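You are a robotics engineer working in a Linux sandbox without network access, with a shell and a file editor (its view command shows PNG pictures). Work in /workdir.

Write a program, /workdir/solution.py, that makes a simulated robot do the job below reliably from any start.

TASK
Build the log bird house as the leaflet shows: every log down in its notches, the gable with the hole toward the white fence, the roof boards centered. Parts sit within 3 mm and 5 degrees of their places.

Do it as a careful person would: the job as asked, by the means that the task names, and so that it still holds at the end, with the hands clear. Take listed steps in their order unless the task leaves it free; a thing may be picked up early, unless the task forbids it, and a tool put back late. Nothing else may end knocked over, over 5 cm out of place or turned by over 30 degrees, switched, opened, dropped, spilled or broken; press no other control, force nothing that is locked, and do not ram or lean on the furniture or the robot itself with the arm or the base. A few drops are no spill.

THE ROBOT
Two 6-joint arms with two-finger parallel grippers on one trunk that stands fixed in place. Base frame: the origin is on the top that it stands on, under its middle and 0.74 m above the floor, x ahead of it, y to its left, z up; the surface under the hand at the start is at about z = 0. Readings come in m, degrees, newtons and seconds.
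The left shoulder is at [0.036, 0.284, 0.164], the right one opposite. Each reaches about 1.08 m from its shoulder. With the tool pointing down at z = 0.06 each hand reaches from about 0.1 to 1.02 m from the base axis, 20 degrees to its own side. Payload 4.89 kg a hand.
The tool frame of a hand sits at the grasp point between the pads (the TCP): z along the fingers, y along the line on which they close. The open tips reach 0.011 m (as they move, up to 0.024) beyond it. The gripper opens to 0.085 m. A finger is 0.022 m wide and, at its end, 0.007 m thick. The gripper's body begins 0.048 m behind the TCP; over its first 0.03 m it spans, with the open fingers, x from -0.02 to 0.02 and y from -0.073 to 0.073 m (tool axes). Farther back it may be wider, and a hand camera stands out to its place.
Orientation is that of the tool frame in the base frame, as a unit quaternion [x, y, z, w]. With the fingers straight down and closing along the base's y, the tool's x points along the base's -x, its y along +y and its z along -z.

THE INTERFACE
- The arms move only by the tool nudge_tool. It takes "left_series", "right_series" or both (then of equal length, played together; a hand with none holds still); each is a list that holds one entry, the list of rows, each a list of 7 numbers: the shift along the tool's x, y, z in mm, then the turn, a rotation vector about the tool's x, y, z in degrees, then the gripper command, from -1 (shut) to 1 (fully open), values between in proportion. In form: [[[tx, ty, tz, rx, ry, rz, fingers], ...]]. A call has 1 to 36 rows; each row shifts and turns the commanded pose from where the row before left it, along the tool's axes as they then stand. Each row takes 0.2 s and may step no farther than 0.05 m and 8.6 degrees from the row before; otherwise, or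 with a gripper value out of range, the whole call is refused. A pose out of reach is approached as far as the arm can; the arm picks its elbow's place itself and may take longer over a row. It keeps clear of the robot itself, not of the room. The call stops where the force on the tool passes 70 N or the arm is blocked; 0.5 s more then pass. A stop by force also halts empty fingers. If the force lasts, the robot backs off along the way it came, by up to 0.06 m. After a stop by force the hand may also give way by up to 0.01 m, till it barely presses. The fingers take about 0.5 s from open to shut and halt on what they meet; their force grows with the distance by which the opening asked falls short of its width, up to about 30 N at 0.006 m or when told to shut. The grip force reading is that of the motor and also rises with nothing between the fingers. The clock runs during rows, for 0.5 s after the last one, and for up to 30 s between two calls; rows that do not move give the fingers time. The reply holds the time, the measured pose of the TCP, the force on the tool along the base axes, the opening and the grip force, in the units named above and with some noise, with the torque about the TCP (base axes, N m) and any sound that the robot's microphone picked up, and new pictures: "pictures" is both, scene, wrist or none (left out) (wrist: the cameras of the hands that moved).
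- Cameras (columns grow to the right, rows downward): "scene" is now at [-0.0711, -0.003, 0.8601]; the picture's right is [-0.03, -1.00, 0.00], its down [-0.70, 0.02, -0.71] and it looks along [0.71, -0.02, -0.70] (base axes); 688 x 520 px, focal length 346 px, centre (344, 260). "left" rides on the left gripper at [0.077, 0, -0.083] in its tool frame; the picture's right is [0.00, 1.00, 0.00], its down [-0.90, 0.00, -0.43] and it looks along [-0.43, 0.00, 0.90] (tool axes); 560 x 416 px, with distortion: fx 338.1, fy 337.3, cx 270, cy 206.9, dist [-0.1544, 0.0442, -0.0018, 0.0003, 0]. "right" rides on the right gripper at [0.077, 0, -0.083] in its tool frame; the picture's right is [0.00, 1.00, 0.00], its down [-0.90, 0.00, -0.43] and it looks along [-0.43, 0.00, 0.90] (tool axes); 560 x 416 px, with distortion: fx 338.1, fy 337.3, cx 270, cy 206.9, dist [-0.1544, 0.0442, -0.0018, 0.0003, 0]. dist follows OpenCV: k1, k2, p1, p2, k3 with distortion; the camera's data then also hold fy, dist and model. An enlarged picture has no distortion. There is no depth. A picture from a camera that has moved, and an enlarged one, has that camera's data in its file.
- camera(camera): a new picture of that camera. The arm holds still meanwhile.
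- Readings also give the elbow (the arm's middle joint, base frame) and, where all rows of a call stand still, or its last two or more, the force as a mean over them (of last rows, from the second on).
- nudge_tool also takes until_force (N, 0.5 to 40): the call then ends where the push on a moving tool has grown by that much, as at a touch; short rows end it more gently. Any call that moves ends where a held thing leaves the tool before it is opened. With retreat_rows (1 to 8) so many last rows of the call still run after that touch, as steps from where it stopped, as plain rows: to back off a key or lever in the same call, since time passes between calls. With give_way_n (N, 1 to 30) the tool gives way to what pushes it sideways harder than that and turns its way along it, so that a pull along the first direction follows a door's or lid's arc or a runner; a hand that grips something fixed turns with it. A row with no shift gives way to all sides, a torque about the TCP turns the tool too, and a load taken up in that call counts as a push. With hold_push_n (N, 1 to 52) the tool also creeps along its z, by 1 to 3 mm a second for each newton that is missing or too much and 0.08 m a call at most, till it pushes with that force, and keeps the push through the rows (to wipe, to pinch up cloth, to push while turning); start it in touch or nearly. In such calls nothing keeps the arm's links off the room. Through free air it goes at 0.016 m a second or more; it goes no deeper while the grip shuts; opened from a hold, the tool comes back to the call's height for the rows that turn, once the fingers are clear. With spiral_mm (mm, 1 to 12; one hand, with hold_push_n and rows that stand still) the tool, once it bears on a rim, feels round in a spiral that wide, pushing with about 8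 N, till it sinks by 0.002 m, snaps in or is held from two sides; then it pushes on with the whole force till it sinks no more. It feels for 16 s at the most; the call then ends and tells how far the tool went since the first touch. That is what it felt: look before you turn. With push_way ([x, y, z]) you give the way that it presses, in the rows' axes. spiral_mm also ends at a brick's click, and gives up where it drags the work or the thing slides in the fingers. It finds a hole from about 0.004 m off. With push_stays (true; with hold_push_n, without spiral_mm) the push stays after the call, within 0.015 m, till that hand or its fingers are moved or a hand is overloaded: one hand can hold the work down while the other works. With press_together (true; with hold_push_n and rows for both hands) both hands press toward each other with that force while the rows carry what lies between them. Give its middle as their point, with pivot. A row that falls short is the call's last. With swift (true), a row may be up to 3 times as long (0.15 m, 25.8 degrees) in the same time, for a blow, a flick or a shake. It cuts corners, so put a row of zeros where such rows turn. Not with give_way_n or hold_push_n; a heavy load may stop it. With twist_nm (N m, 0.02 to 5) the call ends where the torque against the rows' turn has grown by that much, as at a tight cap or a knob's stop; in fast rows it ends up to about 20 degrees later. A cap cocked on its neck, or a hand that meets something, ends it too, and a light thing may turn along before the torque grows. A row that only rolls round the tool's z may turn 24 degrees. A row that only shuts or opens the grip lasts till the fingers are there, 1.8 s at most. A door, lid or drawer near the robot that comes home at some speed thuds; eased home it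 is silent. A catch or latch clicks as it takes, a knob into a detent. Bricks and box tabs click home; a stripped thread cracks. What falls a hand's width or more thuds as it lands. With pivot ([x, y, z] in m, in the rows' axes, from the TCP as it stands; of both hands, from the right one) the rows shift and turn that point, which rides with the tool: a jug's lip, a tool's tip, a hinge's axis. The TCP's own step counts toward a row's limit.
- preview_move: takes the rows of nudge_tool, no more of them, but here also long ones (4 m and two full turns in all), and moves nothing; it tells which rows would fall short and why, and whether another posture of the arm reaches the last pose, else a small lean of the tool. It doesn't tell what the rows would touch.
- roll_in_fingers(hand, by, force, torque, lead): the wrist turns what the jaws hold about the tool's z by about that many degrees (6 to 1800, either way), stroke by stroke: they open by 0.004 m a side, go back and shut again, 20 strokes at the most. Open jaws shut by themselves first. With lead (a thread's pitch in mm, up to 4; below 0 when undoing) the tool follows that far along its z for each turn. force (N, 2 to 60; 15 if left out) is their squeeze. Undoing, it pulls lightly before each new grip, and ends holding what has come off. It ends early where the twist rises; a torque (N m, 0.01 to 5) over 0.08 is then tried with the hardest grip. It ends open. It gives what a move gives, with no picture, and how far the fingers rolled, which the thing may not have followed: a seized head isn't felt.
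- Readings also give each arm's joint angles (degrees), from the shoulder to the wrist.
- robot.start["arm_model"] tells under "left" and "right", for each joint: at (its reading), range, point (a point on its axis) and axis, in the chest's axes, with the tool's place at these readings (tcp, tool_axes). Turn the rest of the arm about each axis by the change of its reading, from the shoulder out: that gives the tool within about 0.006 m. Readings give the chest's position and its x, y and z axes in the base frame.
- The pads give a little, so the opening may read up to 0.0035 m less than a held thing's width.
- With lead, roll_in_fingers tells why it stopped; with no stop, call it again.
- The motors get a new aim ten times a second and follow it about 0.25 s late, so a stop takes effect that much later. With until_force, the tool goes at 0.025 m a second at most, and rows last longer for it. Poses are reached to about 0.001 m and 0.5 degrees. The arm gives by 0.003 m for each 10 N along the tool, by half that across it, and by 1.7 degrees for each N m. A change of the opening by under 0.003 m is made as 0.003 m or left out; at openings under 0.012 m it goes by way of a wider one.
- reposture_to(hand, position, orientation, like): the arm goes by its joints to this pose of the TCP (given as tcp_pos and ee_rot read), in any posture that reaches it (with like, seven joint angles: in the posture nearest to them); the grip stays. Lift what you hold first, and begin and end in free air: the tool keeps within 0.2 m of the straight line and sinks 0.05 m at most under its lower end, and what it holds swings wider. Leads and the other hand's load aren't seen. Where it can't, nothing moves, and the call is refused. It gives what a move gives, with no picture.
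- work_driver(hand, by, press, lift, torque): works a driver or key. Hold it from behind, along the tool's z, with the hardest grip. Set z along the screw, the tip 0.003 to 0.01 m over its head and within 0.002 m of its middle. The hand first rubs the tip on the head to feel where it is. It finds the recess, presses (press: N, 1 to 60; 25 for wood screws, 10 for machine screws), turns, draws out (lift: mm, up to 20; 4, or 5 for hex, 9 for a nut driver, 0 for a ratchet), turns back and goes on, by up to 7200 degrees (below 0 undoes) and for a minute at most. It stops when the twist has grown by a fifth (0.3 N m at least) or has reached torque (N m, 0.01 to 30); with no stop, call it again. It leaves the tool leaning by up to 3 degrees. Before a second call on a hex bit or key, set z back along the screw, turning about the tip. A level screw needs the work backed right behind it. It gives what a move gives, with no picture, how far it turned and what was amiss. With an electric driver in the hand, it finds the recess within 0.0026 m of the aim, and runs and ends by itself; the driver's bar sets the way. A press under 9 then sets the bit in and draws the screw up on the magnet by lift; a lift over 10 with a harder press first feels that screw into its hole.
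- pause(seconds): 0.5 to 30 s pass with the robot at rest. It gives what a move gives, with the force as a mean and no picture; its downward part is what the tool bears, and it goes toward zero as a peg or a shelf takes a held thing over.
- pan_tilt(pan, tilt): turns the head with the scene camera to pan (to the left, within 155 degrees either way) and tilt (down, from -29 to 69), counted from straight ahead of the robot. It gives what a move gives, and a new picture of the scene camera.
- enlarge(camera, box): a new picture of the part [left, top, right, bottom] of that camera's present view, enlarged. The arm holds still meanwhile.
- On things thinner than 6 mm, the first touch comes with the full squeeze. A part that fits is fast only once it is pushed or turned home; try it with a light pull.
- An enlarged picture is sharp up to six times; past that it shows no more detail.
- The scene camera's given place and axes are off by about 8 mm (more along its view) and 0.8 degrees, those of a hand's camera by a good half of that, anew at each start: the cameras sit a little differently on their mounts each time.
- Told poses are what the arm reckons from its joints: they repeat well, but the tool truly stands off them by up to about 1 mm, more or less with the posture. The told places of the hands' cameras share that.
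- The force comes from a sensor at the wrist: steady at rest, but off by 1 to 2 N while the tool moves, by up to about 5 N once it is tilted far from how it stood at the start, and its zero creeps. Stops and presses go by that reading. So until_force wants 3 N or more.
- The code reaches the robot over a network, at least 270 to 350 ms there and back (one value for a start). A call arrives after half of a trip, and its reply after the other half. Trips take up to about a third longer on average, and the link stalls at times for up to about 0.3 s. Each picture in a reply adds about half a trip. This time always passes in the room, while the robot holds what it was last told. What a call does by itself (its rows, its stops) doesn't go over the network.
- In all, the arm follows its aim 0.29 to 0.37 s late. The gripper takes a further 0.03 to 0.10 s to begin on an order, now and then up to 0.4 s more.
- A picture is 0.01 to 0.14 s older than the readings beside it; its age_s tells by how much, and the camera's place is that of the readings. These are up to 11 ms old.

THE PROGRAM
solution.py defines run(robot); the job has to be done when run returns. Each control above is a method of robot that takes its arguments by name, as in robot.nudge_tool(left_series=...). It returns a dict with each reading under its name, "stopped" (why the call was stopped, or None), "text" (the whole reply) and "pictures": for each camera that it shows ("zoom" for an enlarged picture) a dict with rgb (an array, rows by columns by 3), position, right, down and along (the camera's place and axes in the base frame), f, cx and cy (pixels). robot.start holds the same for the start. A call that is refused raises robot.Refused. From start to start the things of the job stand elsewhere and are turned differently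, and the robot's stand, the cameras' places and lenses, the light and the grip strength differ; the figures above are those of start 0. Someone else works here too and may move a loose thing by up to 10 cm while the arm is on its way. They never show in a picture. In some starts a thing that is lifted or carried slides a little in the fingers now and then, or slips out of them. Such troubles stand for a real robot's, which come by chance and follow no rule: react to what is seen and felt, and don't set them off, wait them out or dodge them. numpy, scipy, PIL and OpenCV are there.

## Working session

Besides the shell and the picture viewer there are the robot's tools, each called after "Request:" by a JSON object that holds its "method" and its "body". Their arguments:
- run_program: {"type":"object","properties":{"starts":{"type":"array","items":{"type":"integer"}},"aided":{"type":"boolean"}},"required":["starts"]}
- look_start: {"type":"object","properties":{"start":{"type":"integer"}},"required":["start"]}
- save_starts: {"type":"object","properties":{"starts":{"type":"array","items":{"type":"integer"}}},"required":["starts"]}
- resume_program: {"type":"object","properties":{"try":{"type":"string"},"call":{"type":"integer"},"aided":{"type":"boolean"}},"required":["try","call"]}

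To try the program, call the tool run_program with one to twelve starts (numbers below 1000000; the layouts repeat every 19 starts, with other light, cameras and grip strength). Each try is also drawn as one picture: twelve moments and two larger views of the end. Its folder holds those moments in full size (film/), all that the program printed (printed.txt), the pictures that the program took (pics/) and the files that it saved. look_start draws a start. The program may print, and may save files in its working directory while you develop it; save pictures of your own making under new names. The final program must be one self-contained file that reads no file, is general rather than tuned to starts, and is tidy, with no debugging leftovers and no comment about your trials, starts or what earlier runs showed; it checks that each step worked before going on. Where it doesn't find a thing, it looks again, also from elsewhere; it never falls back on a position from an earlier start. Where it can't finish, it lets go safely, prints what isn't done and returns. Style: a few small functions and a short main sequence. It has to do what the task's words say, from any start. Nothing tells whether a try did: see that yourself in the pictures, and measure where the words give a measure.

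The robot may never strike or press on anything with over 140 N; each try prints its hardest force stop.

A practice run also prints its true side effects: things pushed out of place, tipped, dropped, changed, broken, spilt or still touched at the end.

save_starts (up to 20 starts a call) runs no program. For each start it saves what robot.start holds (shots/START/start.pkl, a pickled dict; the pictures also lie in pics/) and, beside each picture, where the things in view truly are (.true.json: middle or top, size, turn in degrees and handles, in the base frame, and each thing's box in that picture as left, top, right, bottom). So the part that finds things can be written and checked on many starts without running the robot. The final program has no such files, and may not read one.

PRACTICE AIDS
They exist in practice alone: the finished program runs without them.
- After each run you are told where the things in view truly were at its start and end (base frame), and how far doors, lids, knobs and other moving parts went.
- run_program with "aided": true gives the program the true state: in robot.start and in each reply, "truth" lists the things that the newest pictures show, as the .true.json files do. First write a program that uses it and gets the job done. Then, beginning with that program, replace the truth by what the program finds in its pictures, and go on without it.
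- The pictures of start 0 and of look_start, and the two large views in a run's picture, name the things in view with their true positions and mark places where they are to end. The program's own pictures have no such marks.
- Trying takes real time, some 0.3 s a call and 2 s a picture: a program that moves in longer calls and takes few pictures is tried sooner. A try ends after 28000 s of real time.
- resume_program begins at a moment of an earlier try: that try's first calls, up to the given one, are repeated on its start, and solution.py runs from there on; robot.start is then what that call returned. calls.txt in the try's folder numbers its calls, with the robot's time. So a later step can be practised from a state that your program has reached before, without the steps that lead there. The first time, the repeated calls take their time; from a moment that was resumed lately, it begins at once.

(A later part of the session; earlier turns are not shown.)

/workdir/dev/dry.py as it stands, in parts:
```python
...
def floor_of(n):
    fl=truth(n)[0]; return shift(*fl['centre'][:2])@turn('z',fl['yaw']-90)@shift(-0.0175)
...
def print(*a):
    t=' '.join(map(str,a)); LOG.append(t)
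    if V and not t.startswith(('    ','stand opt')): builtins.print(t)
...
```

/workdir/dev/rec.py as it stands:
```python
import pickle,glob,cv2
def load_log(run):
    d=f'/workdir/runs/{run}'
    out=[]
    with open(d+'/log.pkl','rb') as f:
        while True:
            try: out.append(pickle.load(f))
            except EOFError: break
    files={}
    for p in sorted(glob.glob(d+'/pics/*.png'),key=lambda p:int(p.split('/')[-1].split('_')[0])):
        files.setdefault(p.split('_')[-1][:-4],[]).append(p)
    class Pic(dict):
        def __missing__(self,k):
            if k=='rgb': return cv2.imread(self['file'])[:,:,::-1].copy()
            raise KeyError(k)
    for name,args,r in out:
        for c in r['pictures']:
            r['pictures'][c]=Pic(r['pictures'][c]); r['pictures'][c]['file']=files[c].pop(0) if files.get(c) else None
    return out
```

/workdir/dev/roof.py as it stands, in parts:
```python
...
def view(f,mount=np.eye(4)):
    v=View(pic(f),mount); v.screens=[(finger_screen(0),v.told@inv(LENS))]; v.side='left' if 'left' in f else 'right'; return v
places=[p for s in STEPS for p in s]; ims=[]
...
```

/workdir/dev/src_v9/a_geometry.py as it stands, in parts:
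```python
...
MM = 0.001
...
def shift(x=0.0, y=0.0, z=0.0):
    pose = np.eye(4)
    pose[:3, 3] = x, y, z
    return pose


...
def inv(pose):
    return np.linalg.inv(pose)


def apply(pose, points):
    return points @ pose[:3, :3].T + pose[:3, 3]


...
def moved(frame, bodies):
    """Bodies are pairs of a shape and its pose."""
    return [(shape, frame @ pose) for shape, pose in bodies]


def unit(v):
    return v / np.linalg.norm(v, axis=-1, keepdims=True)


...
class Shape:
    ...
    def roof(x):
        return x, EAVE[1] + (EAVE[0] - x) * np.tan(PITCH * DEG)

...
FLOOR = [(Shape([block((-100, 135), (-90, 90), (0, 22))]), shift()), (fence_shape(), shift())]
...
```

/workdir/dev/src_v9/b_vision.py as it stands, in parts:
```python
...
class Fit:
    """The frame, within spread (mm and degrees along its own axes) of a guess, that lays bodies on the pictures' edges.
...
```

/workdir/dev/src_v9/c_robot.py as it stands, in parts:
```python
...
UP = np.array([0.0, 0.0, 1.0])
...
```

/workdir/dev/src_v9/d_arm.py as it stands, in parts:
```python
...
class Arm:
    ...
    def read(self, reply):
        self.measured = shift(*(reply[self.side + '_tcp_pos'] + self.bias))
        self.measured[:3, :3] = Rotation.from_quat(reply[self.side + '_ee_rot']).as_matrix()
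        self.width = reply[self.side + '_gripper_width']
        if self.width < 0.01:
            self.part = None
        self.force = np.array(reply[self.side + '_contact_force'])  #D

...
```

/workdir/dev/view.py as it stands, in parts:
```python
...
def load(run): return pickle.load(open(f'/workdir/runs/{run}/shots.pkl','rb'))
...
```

View /workdir/v/a.png

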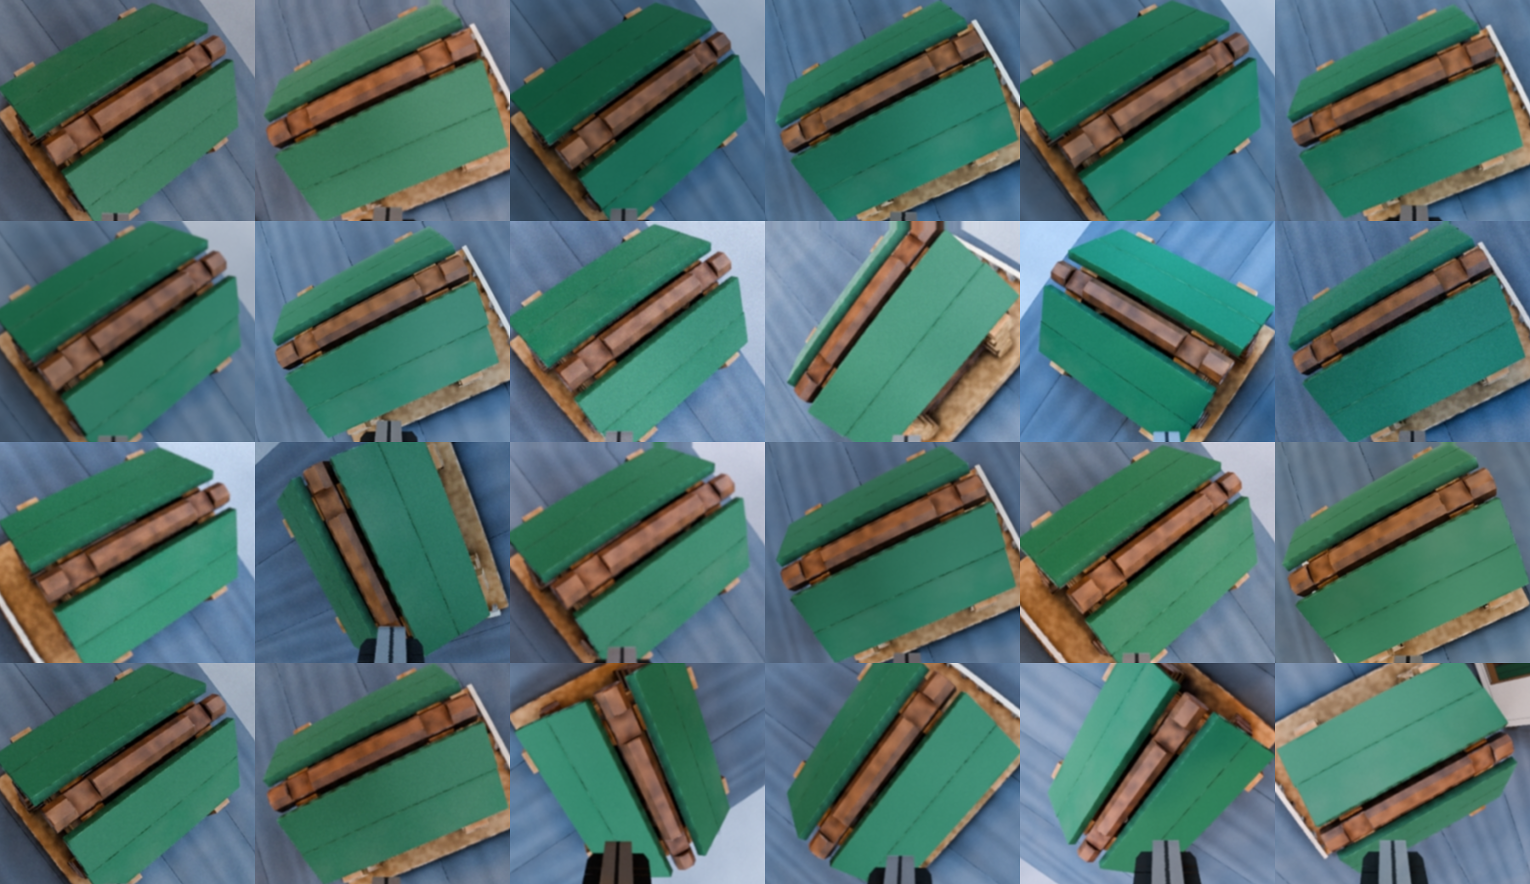

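```bash
cd /workdir; grep -l "roof board" shots/*/pics/*.true.json; python3 - <<'EOF'
import json,glob
seen=set()
for f in sorted(glob.glob('/workdir/shots/*/pics/*.true.json')):
    for t in json.load(open(f))['things']:
        if t['name'] not in seen or 'board' in t['name']: seen.add(t['name']); print(f[15:],t)
EOF
cat dev/replay.py | head -60
```

```text
0/pics/000_left.true.json {'name': 'bird house floor', 'centre': [0.824, 0.031, 0.022], 'size': [0.18, 0.235, 0.043], 'yaw': 93.0, 'tilt': 0, 'foot_top_z': [0.0, 0.043], 'box': [76, 261, 229, 399]}
0/pics/000_left.true.json {'name': 'short log', 'centre': [0.71, -0.106, 0.011], 'size': [0.15, 0.02, 0.022], 'yaw': 174.0, 'tilt': 0, 'foot_top_z': [0.0, 0.022], 'box': [32, 216, 71, 314]}
0/pics/000_left.true.json {'name': 'long log', 'centre': [0.907, -0.117, 0.011], 'size': [0.18, 0.02, 0.022], 'yaw': 178.0, 'tilt': 0, 'foot_top_z': [0.0, 0.022], 'box': [61, 319, 84, 349]}
0/pics/000_left.true.json {'name': 'entrance gable', 'centre': [0.73, 0.285, 0.03], 'size': [0.168, 0.02, 0.061], 'yaw': 102.0, 'tilt': 0, 'foot_top_z': [0.0, 0.061], 'box': [273, 260, 401, 317]}
0/pics/000_left.true.json {'name': 'plain gable', 'centre': [0.654, 0.206, 0.03], 'size': [0.168, 0.02, 0.061], 'yaw': 79.0, 'tilt': 0, 'foot_top_z': [0.0, 0.061], 'box': [208, 212, 348, 266]}
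# replays a run's own solution.py against its log, and saves the inputs of see_hold
import sys,os,tempfile; sys.path.insert(0,'/workdir/dev')
from rec import *
import numpy as np
run=sys.argv[1]; L=load_log(run); os.chdir(tempfile.mkdtemp())
class Done(BaseException): pass
class Robot:
    Refused=type('Refused',(Exception,),{}); start=L[0][2]; n=0
    def nudge_tool(s,**a):
        s.n+=1
        if s.n>=len(L) or set(a)!=set(L[s.n][1]): raise Done
        return L[s.n][2]
G={}; exec(open(f'/workdir/runs/{run}/solution.py').read(),G); R=Robot(); out=[]
G['note']=lambda *a:None; G['_print']=lambda *a:None
sh=G['see_hold']
def see_hold(arm,fresh=False):
    rec=dict(side=arm.side,kind=arm.part.kind.name,hold=arm.hold.copy(),fresh=fresh,mount=arm.mount,offset=arm.offset,call=R.n+1)
    out.append(rec)
    try: return sh(arm,fresh)
    finally: rec.update(after=arm.hold.copy(),width=arm.width)
G['see_hold']=see_hold
try: G['run'](R)
except Done: print('diverged at',R.n)
pickle.dump(out,open(f'/workdir/runs/{run}/holds.pkl','wb')); print(run,R.n,len(L),len(out))
```

Request:
{"method": "save_starts", "body": {"starts": [998]}}

```text
shots/998: start.pkl, pics/000_scene.true.json, pics/000_right.true.json, pics/000_left.true.json
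```

```bash
cd /workdir; python3 - <<'EOF'
import json,glob
for f in sorted(glob.glob('/workdir/shots/998/pics/*.true.json')):
    for t in json.load(open(f))['things']:
        if 'board' in t['name']: print(f[15:],t)
EOF
cat dev/lib.py | head -40; ls runs/023_start994/pics | tail -12; cat runs/023_start994/pics/$(ls runs/023_start994/pics | tail -2 | head -1); grep -n "mount" runs/023_start994/out.txt; tail -32 runs/023_start994/out.txt | cut -c1-150
```

```text
998/pics/000_left.true.json {'name': 'green roof board', 'centre': [0.934, 0.126, 0.005], 'size': [0.038, 0.18, 0.009], 'yaw': 89.0, 'tilt': 0, 'foot_top_z': [0.0, 0.009], 'box': [258, 298, 282, 372]}
998/pics/000_right.true.json {'name': 'green roof board', 'centre': [0.934, 0.126, 0.005], 'size': [0.038, 0.18, 0.009], 'yaw': 89.0, 'tilt': 0, 'foot_top_z': [0.0, 0.009]}
998/pics/000_scene.true.json {'name': 'green roof board', 'centre': [0.934, 0.126, 0.005], 'size': [0.038, 0.18, 0.009], 'yaw': 89.0, 'tilt': 0, 'foot_top_z': [0.0, 0.009], 'box': [272, 206, 284, 238]}
import sys,glob,pickle,time
import numpy as np, cv2
np.set_printoptions(precision=2,suppress=True,linewidth=170)
def source(upto='z'):
    return ''.join(open(f).read() for f in sorted(glob.glob('/workdir/src/*.py')) if f.split('/')[-1][0]<=upto)
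def draw(view,outlines,scale=2,hits=None):
    im=cv2.resize(view.rgb.clip(0,255).astype(np.uint8),None,fx=scale,fy=scale,interpolation=cv2.INTER_CUBIC)
    for o in outlines:
        if o.view is not view: continue
        off,cl=o.nearest_edges(1.2)
        for p,f,c in zip(o.pixels,off,cl):
            col=(0,255,0) if abs(f)<1 and c>0.5 else (255,0,0)
            q=((p+0.5)*scale-0.5)
            cv2.circle(im,(int(q[0]*16),int(q[1]*16)),16,col,-1,cv2.LINE_AA,4)
    return im
def mm(v): return np.array(v)/np.repeat([0.001,np.pi/180],3)
539_left.json
539_left.png
541_left.json
541_left.png
543_left.json
543_left.png
546_right.json
546_right.png
565_left.json
565_left.png
568_right.json
568_right.png
{"position": [0.3615, -0.3138, 0.5271], "right": [-1.0, 0.0006, 0.0054], "down": [0.0032, 0.8612, 0.5083], "along": [-0.0043, 0.5083, -0.8612], "f": 338.1, "cx": 270.0, "cy": 206.9, "fy": 337.3, "dist": [-0.1544, 0.0442, -0.0018, 0.0003, 0], "model": "radial", "age_s": 0.021}6:left mount [-0.13  0.13  0.98 -0.15  0.05  0.35] [ 809.3   10.4 -178.4]
10:right mount [ 4.08  0.3   5.44 -0.37 -0.19 -0.08] [ 810.2    9.3 -178.5]
    width 38.1 None
  [call 453 t=1179.8] stopped in row 5 (left hand): the held thing left the tool; the commanded pose is now the measured one
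Looking again: the part slipped out of the left hand.
house again 3 1 0.69 [ 809.8   10.  -178.3]
loose 3 r [895. 231.   3.] 0.73* gone [] heaps []
    seated 0.67 [ 0.87  0.01  0.05 -0.18 -0.07  0.46] 87 71
    seated 0.90 [ 0.04 -0.66  0.25  0.72  0.24  0.11] 211 212
    seated 0.93 [ 1.17  0.74 -0.35 -0.07 -0.02  0.32] 113 112
upper roof board call 468
  cost 6.5 
  take left roof board [894.8 231.2   2.6] -30/-25 lean 0
    match 0.92 [ 0.52 -0.3   0.04  0.    0.04 -0.04]
    width 38.1 None
    held 0.88 w 38.1 [ 0.4   0.16 -0.94 -0.01  0.17 -0.15] [57. 51. 51. 48.]
  put left upper roof board [  0.  32. 140.]
    held 0.80 w 38.1 [ 0.3  -0.06 -0.34 -0.01 -0.01  0.1 ] [46. 41. 37.]
    house 0.68 [ 810.     9.  -178.3] [-0.05 -0.02 -0.06]
    held 0.76 w 38.1 [-0.23  0.01  0.16 -0.01  0.04 -0.04] [39. 32. 29.]
    house 0.70 [ 810.1    9.3 -178.3] [-0.03  0.01 -0.1 ]
    down None short 3.1 [-0.5  0.8  1. ]
    home short 0.1 [-0.4  0.3  1.3]
    house 0.71 [ 810.4    8.9 -178.3] [0.17 0.01 0.07]
    seated 0.77 [-0.57  0.27 -0.47 -0.01  0.16  0.14] 49 48
house again 3 1 0.69 [ 809.3    9.7 -178.2]
    seated 0.88 [-0.25 -0.61 -0.27 -0.04  0.1  -0.01] 94 78
    seated 0.67 [ 0.5  -0.16  0.19 -0.14 -0.06  0.28] 89 68
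    seated 0.88 [ 0.25 -0.05 -0.1  -0.02  0.12  0.03] 92 93
    seated 0.93 [ 0.58  0.44 -0.27 -0.04  0.    0.31] 124 124
stand options [11.15 11.15 11.15 11.15]
stand options [30.   30.   10.39 10.39]
stands [(array([57.9, 30.8,  0.1]), np.float64(0.8)), (array([542.6,  70.1, 177.4]), np.float64(0.81))]
The bird house is built.
```

```bash
cd /workdir; cat > dev/roof2.py <<'EOF'
# boards measured against the ridge log (same height, same length) in the last three close views; +x = away from the robot
exec(open('/workdir/dev/roof.py').read().split('for run in sys.argv')[0])
allv=[]
for run in sys.argv[1:]:
    n=int(run.split('start')[1]); fs=sorted(glob.glob(f'/workdir/runs/{run}/pics/*_[lr]*.png'),key=lambda f:int(f.split('/')[-1].split('_')[0]))
    floor=floor_of(n); mid=apply(floor,UP*0.05); near=[]; sgn=np.sign(floor[0,0])
    for f in fs[::-1][:14]:
        v=view(f); d=np.linalg.norm(v.pose[:3,3]-mid)
        if 0.3<d<0.62 and unit(mid-v.pose[:3,3])@v.pose[:3,2]>0.93 and len(near)<3: near.append(v)
    parts=[(p.kind.shape,p.pose) for p in places]; tops=places[-5:]
    per=[]
    for v in near:
        whole=Fit([v],FLOOR+parts,floor,(15,15,8,1,1,3)); whole=Fit([v],FLOOR+parts,whole.pose,(3,3,3,1,1,1))
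        v.pose=floor@inv(whole.pose)@v.pose
    def along(bodies,pose,but,views):
        others=moved(floor,[b for b in FLOOR+parts if not any(b[1] is q for q in but)])
        fit=Fit(views,bodies,floor@pose,(5,2,1,1,0.3,1),others)
        return (inv(floor)@fit.pose-pose)[0,3]/MM*sgn,fit.doubt[0]/MM
    xs=np.array([along([(p.kind.shape,shift())],p.pose,[p.pose],near) for p in tops])
    fl=along(FLOOR,shift(),[b[1] for b in FLOOR],near)
    each=np.array([[along([(p.kind.shape,shift())],p.pose,[p.pose],[v])[0] for p in tops] for v in near])
    builtins.print(run,len(near),'ridge-floor %.1f'%(xs[0,0]-fl[0]),'boards-ridge',xs[1:,0]-xs[0,0],'doubt',xs[:,1],'per view',*(each[:,1:]-each[:,:1]),flush=True); allv.append(xs[1:,0]-xs[0,0])
builtins.print(np.mean(allv,0),np.std(allv,0))
EOF
python3 dev/roof2.py $(ls runs | grep -E "^02[13]") 2>&1 | cut -c1-220
```

```text
021_start190 3 ridge-floor 0.1 boards-ridge [ 0.3 -0.4 -0.5 -0. ] doubt [0.1 0.2 0.2 0.2 0.2] per view [ 0.3 -0.6 -0.2 -0.3] [ 0.6  0.4 -0.3  0.3] [ 0.2 -0.8 -0.1 -0.2]
021_start191 3 ridge-floor 0.5 boards-ridge [-0.9  1.1 -0.9  0. ] doubt [0.1 0.2 0.2 0.2 0.2] per view [-1.3  0.5 -1.  -0.3] [-0.8  2.4 -0.7  0.5] [-1.3  1.2 -1.1  0. ]
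021_start192 3 ridge-floor 0.1 boards-ridge [-0.4  1.7 -0.2  0.3] doubt [0.1 0.2 0.2 0.2 0.2] per view [-0.5  1.7 -0.1  0.7] [0.2 2.6 0.6 0.6] [-0.5  1.6 -0.3  0.5]
021_start193 3 ridge-floor 0.3 boards-ridge [-0.4 -0.4 -0.1 -0.4] doubt [0.1 0.2 0.2 0.2 0.2] per view [-0.4 -0.6  0.3 -0.4] [ 0.2  0.4  0.1 -0.2] [-0.5 -0.5  0.1 -0.6]
021_start194 3 ridge-floor -0.1 boards-ridge [ 0.2  0.6  0.5 -1.7] doubt [0.1 0.2 0.2 0.2 0.1] per view [ 0.1  0.5  0.3 -1.9] [ 0.3  1.   0.6 -1.5] [ 0.3  0.4  0.4 -1.7]
021_start198 3 ridge-floor 0.4 boards-ridge [-0.1 -0.6 -0.4 -0.4] doubt [0.1 0.2 0.2 0.2 0.2] per view [-0.3 -0.6 -0.5 -0.6] [ 0.5  0.3  0.  -0.4] [-0.2 -1.1 -0.7 -0.7]
021_start201 3 ridge-floor 0.4 boards-ridge [-0.6 -0.7 -0.9  1.4] doubt [0.1 0.2 0.2 0.1 0.2] per view [-1.1 -0.8 -1.1  1.3] [-0.1 -0.4 -0.8  1.5] [-0.8 -0.9 -1.   1.3]
021_start202 3 ridge-floor -0.0 boards-ridge [ 0.5 -0.5  0.8 -0. ] doubt [0.1 0.2 0.2 0.2 0.2] per view [ 0.5 -0.9  1.  -0.1] [-0.3 -1.  -0.5 -1.1] [ 0.5 -0.6  0.6  0.1]
021_start204 3 ridge-floor 0.2 boards-ridge [-1.5 -0.4 -1.5 -0.2] doubt [0.1 0.2 0.2 0.2 0.2] per view [-1.8 -0.6 -1.7 -0.3] [-0.6  0.2 -1.  -0.1] [-1.6 -0.5 -1.7 -0.2]
021_start205 3 ridge-floor 0.9 boards-ridge [-1.2 -1.2 -1.7 -0.7] doubt [0.1 0.2 0.2 0.2 0.2] per view [-1.6 -1.4 -1.8 -0.7] [-2.6 -2.1 -3.6 -2.3] [-1.5 -1.1 -1.9 -0.6]
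021_start207 3 ridge-floor 0.6 boards-ridge [-0.6  0.3 -0.8 -1. ] doubt [0.1 0.2 0.2 0.2 0.2] per view [-0.8  0.3 -0.7 -1. ] [-0.3  1.  -0.8 -0.6] [-0.4  0.2 -1.  -1.1]
021_start208 3 ridge-floor 0.0 boards-ridge [-0.3 -1.7 -1.1 -0. ] doubt [0.1 0.2 0.2 0.2 0.2] per view [-0.7 -1.6 -1.4  0.4] [-0.  -0.8 -0.9  0.5] [-0.7 -1.7 -1.5  0.2]
023_start1000 3 ridge-floor 0.1 boards-ridge [ 0.1  0.3 -0.2 -0.3] doubt [0.1 0.2 0.2 0.2 0.1] per view [-0.1 -0.3 -0.5 -0.6] [0.6 1.3 0.  0.1] [ 0.1  0.2 -0.2 -0.3]
023_start1001 3 ridge-floor 0.1 boards-ridge [ 0.3 -0.3  0.1 -1.6] doubt [0.1 0.2 0.2 0.2 0.2] per view [ 0.2 -0.5  0.  -1.7] [ 0.7  0.2  0.1 -0.8] [ 0.3 -0.6 -0.  -1.8]
023_start1004 3 ridge-floor 1.1 boards-ridge [-0.9 -1.3 -1.2 -1.8] doubt [0.1 0.2 0.2 0.1 0.2] per view [-1.  -1.8 -1.2 -2.1] [-0.2 -0.7 -0.8 -1.5] [-1.3 -1.6 -1.4 -1.9]
023_start1005 3 ridge-floor 0.2 boards-ridge [-1.7 -0.2  0.2 -0.2] doubt [0.1 0.2 0.2 0.2 0.2] per view [-1.7 -0.3  0.5 -0.4] [-2.6 -1.  -1.2 -1.7] [-1.8 -0.6 -0.1 -0.3]
023_start1006 3 ridge-floor 2.9 boards-ridge [-1.8 -2.7 -3.1 -3.1] doubt [0.2 0.4 0.2 0.2 0.2] per view [-1.5 -0.2 -3.1  4.9] [-1.2 -1.9 -2.4 -2.6] [-2.3 -2.9 -3.2 -3. ]
023_start988 3 ridge-floor 0.5 boards-ridge [-0.9  0.3 -0.7 -0.7] doubt [0.1 0.2 0.2 0.1 0.2] per view [-1.4  0.1 -1.  -0.9] [-0.2  1.2 -0.1 -0.2] [-1.3  0.2 -1.1 -0.8]
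023_start990 3 ridge-floor -0.3 boards-ridge [-0.1 -0.9  0.1 -0.9] doubt [0.1 0.2 0.2 0.2 0.2] per view [-0.7 -1.4 -0.1 -1.1] [ 0.5 -0.7  0.4 -0.7] [-0.2 -1.6  0.1 -1.3]
023_start993 3 ridge-floor 0.1 boards-ridge [-0.8 -1.4  0.2 -1.9] doubt [0.1 0.2 0.2 0.2 0.2] per view [-0.8 -1.7  0.3 -2. ] [-1.8 -2.6 -1.5 -3.5] [-1.  -1.9 -0.3 -2. ]
023_start994 3 ridge-floor 2.4 boards-ridge [-2.7 -1.8 -2.5 -2.4] doubt [0.1 0.2 0.2 0.2 0.2] per view [-2.9 -1.9 -2.7 -2.5] [-2.2 -1.5 -2.4 -2.1] [-2.8 -1.9 -2.3 -2.5]
023_start995 3 ridge-floor 0.6 boards-ridge [-0.6 -0.9  0.  -1.6] doubt [0.1 0.2 0.2 0.2 0.2] per view [-0.4 -1.3  0.5 -1.7] [ 0.2 -0.3  0.5 -1.1] [-0.7 -1.5  0.3 -1.7]
023_start997 3 ridge-floor 0.2 boards-ridge [-0.1 -0.4  0.6 -1. ] doubt [0.1 0.2 0.2 0.2 0.1] per view [-0.3 -0.4  0.5 -1.1] [ 0.7  0.8  0.8 -0.6] [-0.3 -0.6  0.3 -1.1]
023_start998 3 ridge-floor 0.3 boards-ridge [-0.1 -0.9 -1.8 -1.7] doubt [0.1 0.2 0.2 0.2 0.2] per view [-0.2 -0.9 -1.7 -1.9] [ 0.8 -0.2 -0.2 -1.4] [-0.1 -1.2 -2.1 -2. ]
[-0.6 -0.5 -0.6 -0.8] [0.8 0.9 1.  1. ]
```

```bash
cd /workdir; grep -n -B32 -A22 "does not go down" runs/023_start990/out.txt | grep -v "^.*house 0" | cut -c1-210; echo ======; grep -n -B22 -A26 "does not sit" runs/023_start993/out.txt | grep -v "guess"| cut -c1-210
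```

```text
238-    held 0.86 w 19.6 [-0.14  0.35 -0.32 -0.01 -0.03  0.24] [37. 31. 31. 28.]
239-  put left gable with the hole [60.  0. 88.]
240-    held 0.83 w 19.6 [-3.07  0.04 -0.3   0.01  2.41  0.01] [32. 27. 21. -3.]
242-    held 0.69 w 19.6 [ 0.25 -0.03 -0.12 -0.   -0.    0.  ] [25.  8. -3. -4.]
244-  [call 366 t=1006.4] stopped in row 11 (left hand): the force on the tool changed by as much as was asked; the commanded pose now lies on the row's line, as far along as the tool got
245-    down stopped in row 11 (left hand): the force on the tool changed by as much as was asked; the commanded pose now lies on the row's line, as far along as the tool got short 6.9 [0.4 0.4 1.4]
246-    held 0.60 w 19.6 [-2.39 -0.03 -0.11 -0.    0.   -0.09] [11.  5. -0. -2.]
248-    held 0.69 w 19.6 [ 2.47  0.03  0.04 -0.   -0.01  0.07] [24. 10.  9.  7.]
250-    held 0.69 w 19.6 [-0.17 -0.01  0.12 -0.    0.01 -0.02] [24.  7. -2. -3.]
252-  [call 373 t=1020.3] stopped in row 11 (left hand): the force on the tool changed by as much as was asked; the commanded pose now lies on the row's line, as far along as the tool got
253-    down stopped in row 11 (left hand): the force on the tool changed by as much as was asked; the commanded pose now lies on the row's line, as far along as the tool got short 7.3 [0.1 0.4 1.1]
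254-    held 0.69 w 19.6 [-0.02 -0.01  0.02 -0.   -0.   -0.03] [24.  6. -1. -2.]
256-  [call 376 t=1027.3] stopped in row 11 (left hand): the force on the tool changed by as much as was asked; the commanded pose now lies on the row's line, as far along as the tool got
257-    down stopped in row 11 (left hand): the force on the tool changed by as much as was asked; the commanded pose now lies on the row's line, as far along as the tool got short 6.7 [0.6 0.4 1.6]
258-    held 0.58 w 19.6 [-2.27 -0.01 -0.27 -0.   -0.02 -0.02] [ 9.  7.  4. -1.]
260-  [call 379 t=1034.4] stopped in row 11 (left hand): the force on the tool changed by as much as was asked; the commanded pose now lies on the row's line, as far along as the tool got
261-    down stopped in row 11 (left hand): the force on the tool changed by as much as was asked; the commanded pose now lies on the row's line, as far along as the tool got short 6.3 [0.5 0.7 1.5]
262-    held 0.68 w 19.6 [ 2.39  0.01  0.21 -0.    0.01  0.02] [23.  8.  7.  5.]
264-  [call 382 t=1041.2] stopped in row 11 (left hand): the force on the tool changed by as much as was asked; the commanded pose now lies on the row's line, as far along as the tool got
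265-    down stopped in row 11 (left hand): the force on the tool changed by as much as was asked; the commanded pose now lies on the row's line, as far along as the tool got short 7.3 [0.3 0.9 1.5]
266-    held 0.69 w 19.6 [-0.13 -0.01  0.06 -0.    0.   -0.02] [24.  6. -0. -2.]
268-  [call 385 t=1048.1] stopped in row 11 (left hand): the force on the tool changed by as much as was asked; the commanded pose now lies on the row's line, as far along as the tool got
269-    down stopped in row 11 (left hand): the force on the tool changed by as much as was asked; the commanded pose now lies on the row's line, as far along as the tool got short 6.6 [0.4 0.9 2. ]
270:Looking again: the gable with the hole does not go down.
271-house again 3 1 0.74 [856.2  32.5 174.8]
272-  set down [620. 120. -90.]
273-  [call 396 t=1083.4] stopped in row 7 (left hand): the force on the tool changed by as much as was asked; the commanded pose now lies on the row's line, as far along as the tool got
274-loose 3 g [621. 117. -90.] 0.83* | g [679. 191.  86.] 0.85 gone [] heaps []
275-gable [620.5 116.6 -90. ] 0.8716399055798497 ring 0.8147105
276-    seated 0.70 [ 0.39 -0.37 -0.1  -0.01 -0.09 -0.18] 83 76
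277-    seated 0.72 [-0.24 -0.32 -0.43 -0.01 -0.09 -0.21] 93 91
278-gable with the hole call 406
279-  cost 0.0 
280-  take right gable [621.1 116.6 -90.1] +0/+0 lean 0
281-    match 0.94 [-0.15 -0.27  0.91 -0.03 -0.03 -0.05]
282-    width 19.6 None
283-    held 0.93 w 19.6 [-0.53  0.17 -0.36  0.   -0.08 -0.06] [48. 42. 42. 38.]
284-  put right gable with the hole [60.  0. 88.]
285-    held 0.85 w 19.6 [ 0.02  0.01 -0.    0.   -0.06 -0.01] [39. 33. 20.  7.]
287-    held 0.86 w 19.6 [ 0.01 -0.01 -0.01  0.   -0.04 -0.  ] [41. 34. 20.  6.]
289-    down None short 2.5 [ 0.3 -0.2  0.2]
290-    home short 0.4 [ 0.5 -0.4  0.4]
292-    seated 0.88 [-0.76  0.23  0.67 -0.11 -0.09  0.06] 83 84
======
218-gable [693.  257.   87.8] 0.8553254092689109 ring 0.13751909
219-    seated 0.66 [ 0.59  0.04 -0.16  0.04  0.06 -0.16] 97 99
220-    seated 0.64 [ 0.05 -0.01 -0.19  0.03  0.02 -0.07] 74 75
221-gable with the hole call 341
222-  cost 0.2 
223-  take left gable [693.3 256.4  87.7] -12/+0 lean 0
224-    match 0.93 [ 0.83  0.15  1.19  0.02  0.03 -0.03]
225-    width 20.1 None
226-    held 0.83 w 20.1 [ 0.22 -0.14 -0.29  0.01  0.03 -0.23] [36. 30. 30. 26.]
227-  put left plain gable [-60.   0.  88.]
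228-    held 0.64 w 20.1 [-2.22 -0.03  0.61  0.01  0.01  0.04] [15. 15. 12. -6.]
229-    house 0.67 [814.8  29.2  -0. ] [ 0.   -0.11  0.1 ]
230-    held 0.60 w 20.1 [-1.91  0.05 -0.48  0.    0.    0.05] [11.  7.  3. -5.]
231-    house 0.73 [814.9  29.2   0. ] [-0.24 -0.13  0.1 ]
232-    held 0.63 w 20.1 [-0.35 -0.05 -0.32  0.    0.04 -0.03] [14. 13.  3. -7.]
233-    house 0.73 [814.9  29.3   0. ] [-0.27 -0.12  0.1 ]
234-    down None short 3.3 [-0.7 -0.4  1.9]
235-    home short 3.0 [-1.2 -0.5  6.4]
236-    house 0.70 [814.9  29.2   0. ] [-0.17 -0.1   0.11]
237-    seated 0.49 [ 2.66 -1.35  1.54 -1.78  6.69 -0.42] -28 -2
238-house again 3 1 0.63 [815.   28.8  -0.1]
239-    seated 0.49 [ 7.38  0.69  2.21 -0.88 -0.58  0.05] -74 -8
240:Looking again: the plain gable does not sit in its place.
241-house again 3 1 0.60 [815.   28.8  -0.1]
242-    match 0.89 [ 0.1  -0.11 -0.06 -0.    0.01 -0.13]
243-loose 3 l [ 898. -301.   -2.] 0.89 gone [] heaps []
256-      fits [(-6, 0.43), (-101, 0.19), (-45, 0.3), (-89, 0.24), (-94, 0.22), (-83, 0.22), (-84, 0.22), (-78, 0.28), (-79, 0.26), (-64, 0.26), (-70, 0.26), (-46, 0.3)]
257-stray gable [ 0.82 -0.09  0.25] 3 0.43 [843.61  54.58 117.35 -55.7   10.11  67.96]
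258-loose 8 g [757. 255.  74.] 0.83 | r [867. 394.   1.] 0.88 | r [883. 514. -46.] 0.90 | l [ 897. -301.   -2.] 0.68 | r [924. 297.   9.] 0.68 gone [] heaps []
259-    match 0.91 [ 0.43  0.3  -0.11  0.01  0.    0.13]
260-loose 10 g [757. 255.  74.] 0.85 | r [924. 298.   9.] 0.91 | r [907. 229.   0.] 0.90 | l [ 897. -301.   -2.] 0.87 | r [884. 514. -46.] 0.91 | r [868. 394.   0.] 0.65 gone [] heaps []
261-loose 3  gone [] heaps []
```

```bash
cd /workdir; for r in 1004 1005 988 994 998; do echo == $r; awk '/  take /{t=$0} /  put /{p=$0} /down stopped/{if(p!=q){print t; print p; q=p}; n=split($0,a,"got"); print "      jam",a[n]} /down None/{if(p==q){print; q=""}} /seated/{if(p==q2){};}' runs/023_start$r/out.txt | cut -c1-150; done; grep -c "down None" runs/023_*/out.txt | awk -F: '{s+=$2} END{print s}'
```

```text
== 1004
  take right short log [ 712.6 -356.5   -9.8] +0/+0 lean 0
  put right short log in layer 3 [-60.   0.  77.]
      jam  short 4.1 [-0.1 -0.5  1.1]
      jam  short 6.2 [-0.2 -0.3 -0.1]
      jam  short 4.1 [-0.1 -0.2  0.9]
    down None short 2.0 [ 0.1 -0.2  0. ]
  take left gable [737.3 248.3 -87. ] -11/+0/r90 lean 0
  put right gable with the hole [60.  0. 88.]
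      jam  short 5.6 [ 0.1 -0.8 -0.1]
    down None short 2.7 [-0.3 -0.8  0.5]
== 1005
  take right long log [ 929.2 -112.8    2. ] -10/-8 lean 0
  put right long log in layer 1 [ 0. 45. 44.]
      jam  short 4.4 [ 0.2 -0.2 -0.5]
    down None short 2.9 [-0.3 -0.6  0.2]
== 988
  take right long log [ 926.2 -173.8   -6.4] -10/+0 lean 0
  put right ridge log [  0.   0. 146.]
      jam  short 5.8 [-0.8 -0.4  0.9]
      jam  short 5.4 [0.1 0.3 0. ]
      jam  short 6.2 [-0.3  0.4  1.1]
      jam  short 4.4 [-0.1  0.5 -1.4]
    down None short 2.0 [ 0.   0.2 -0.4]
== 994
  take right long log [ 772.6 -423.8  -79.3] +0/+8 lean 0
  put right long log in layer 2 [  0. -45.  66.]
      jam  short 5.0 [ 0.2  0.1 -0.8]
    down None short 3.0 [ 0.  -0.1 -0.2]
  take right gable [658.1 249.7 -25.2] +0/+25 lean 0
  put right plain gable [-60.   0.  88.]
      jam  short 7.0 [0.2 0.  1.2]
    down None short 2.5 [ 0.  -0.4 -0.3]
== 998
  take right short log [ 728.1 -216.1   -9.8] -10/+0 lean 0
  put right short log in layer 1 [-60.   0.  33.]
      jam  short 3.8 [-0.1 -0.8  1.6]
    down None short 3.1 [ 0.7 -0.1  0.3]
  take right short log [ 656.2 -589.2  -83.9] +0/+0 lean 0
  put right short log in layer 1 [60.  0. 33.]
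      jam  short 4.0 [-0.4 -0.1  1.4]
    down None short 3.1 [ 0.7 -0.8  0.2]
  take right short log [ 702.4 -268.2   -3.2] +0/+0 lean 0
  put right short log in layer 2 [60.  0. 55.]
      jam  short 4.4 [ 0.6 -0.1 -0.2]
    down None short 3.2 [ 0.3 -0.7  0.6]
229
```

```bash
cd /workdir; ls; wc -l dev/src/* 2>/dev/null || ls dev
```

```text
dev
pics
runs
shots
solution.py
src
start0
v
base0.py
boards.pkl
boards.py
build.py
calls.py
card.py
card2.py
cards.pkl
drops.py
dry.py
dryall.sh
ed.py
far.py
feas.py
feas2.py
feas3.py
feas4.py
feas5.py
feas6.py
flib.py
hits.py
hook.py
idx.py
kin0.py
leant.py
lib.py
lift0.py
main0.py
main1.py
maps.py
miss.py
mn.py
mounts0.pkl
names.py
probe.py
prof.py
rec.py
replay.py
resume.py
roof.py
roof2.py
show.sh
src_v1
src_v2
src_v3
src_v4
src_v5
src_v6
src_v7
src_v8
src_v9
survey0.py
svy.py
t1.py
t2.py
t3.py
t_cal.py
t_cal2.py
t_dim.py
t_dim2.py
t_find.py
t_hold.py
t_hold2.py
t_loose.py
t_stand.py
t_stray.py
tt.py
view.py
why.py
```

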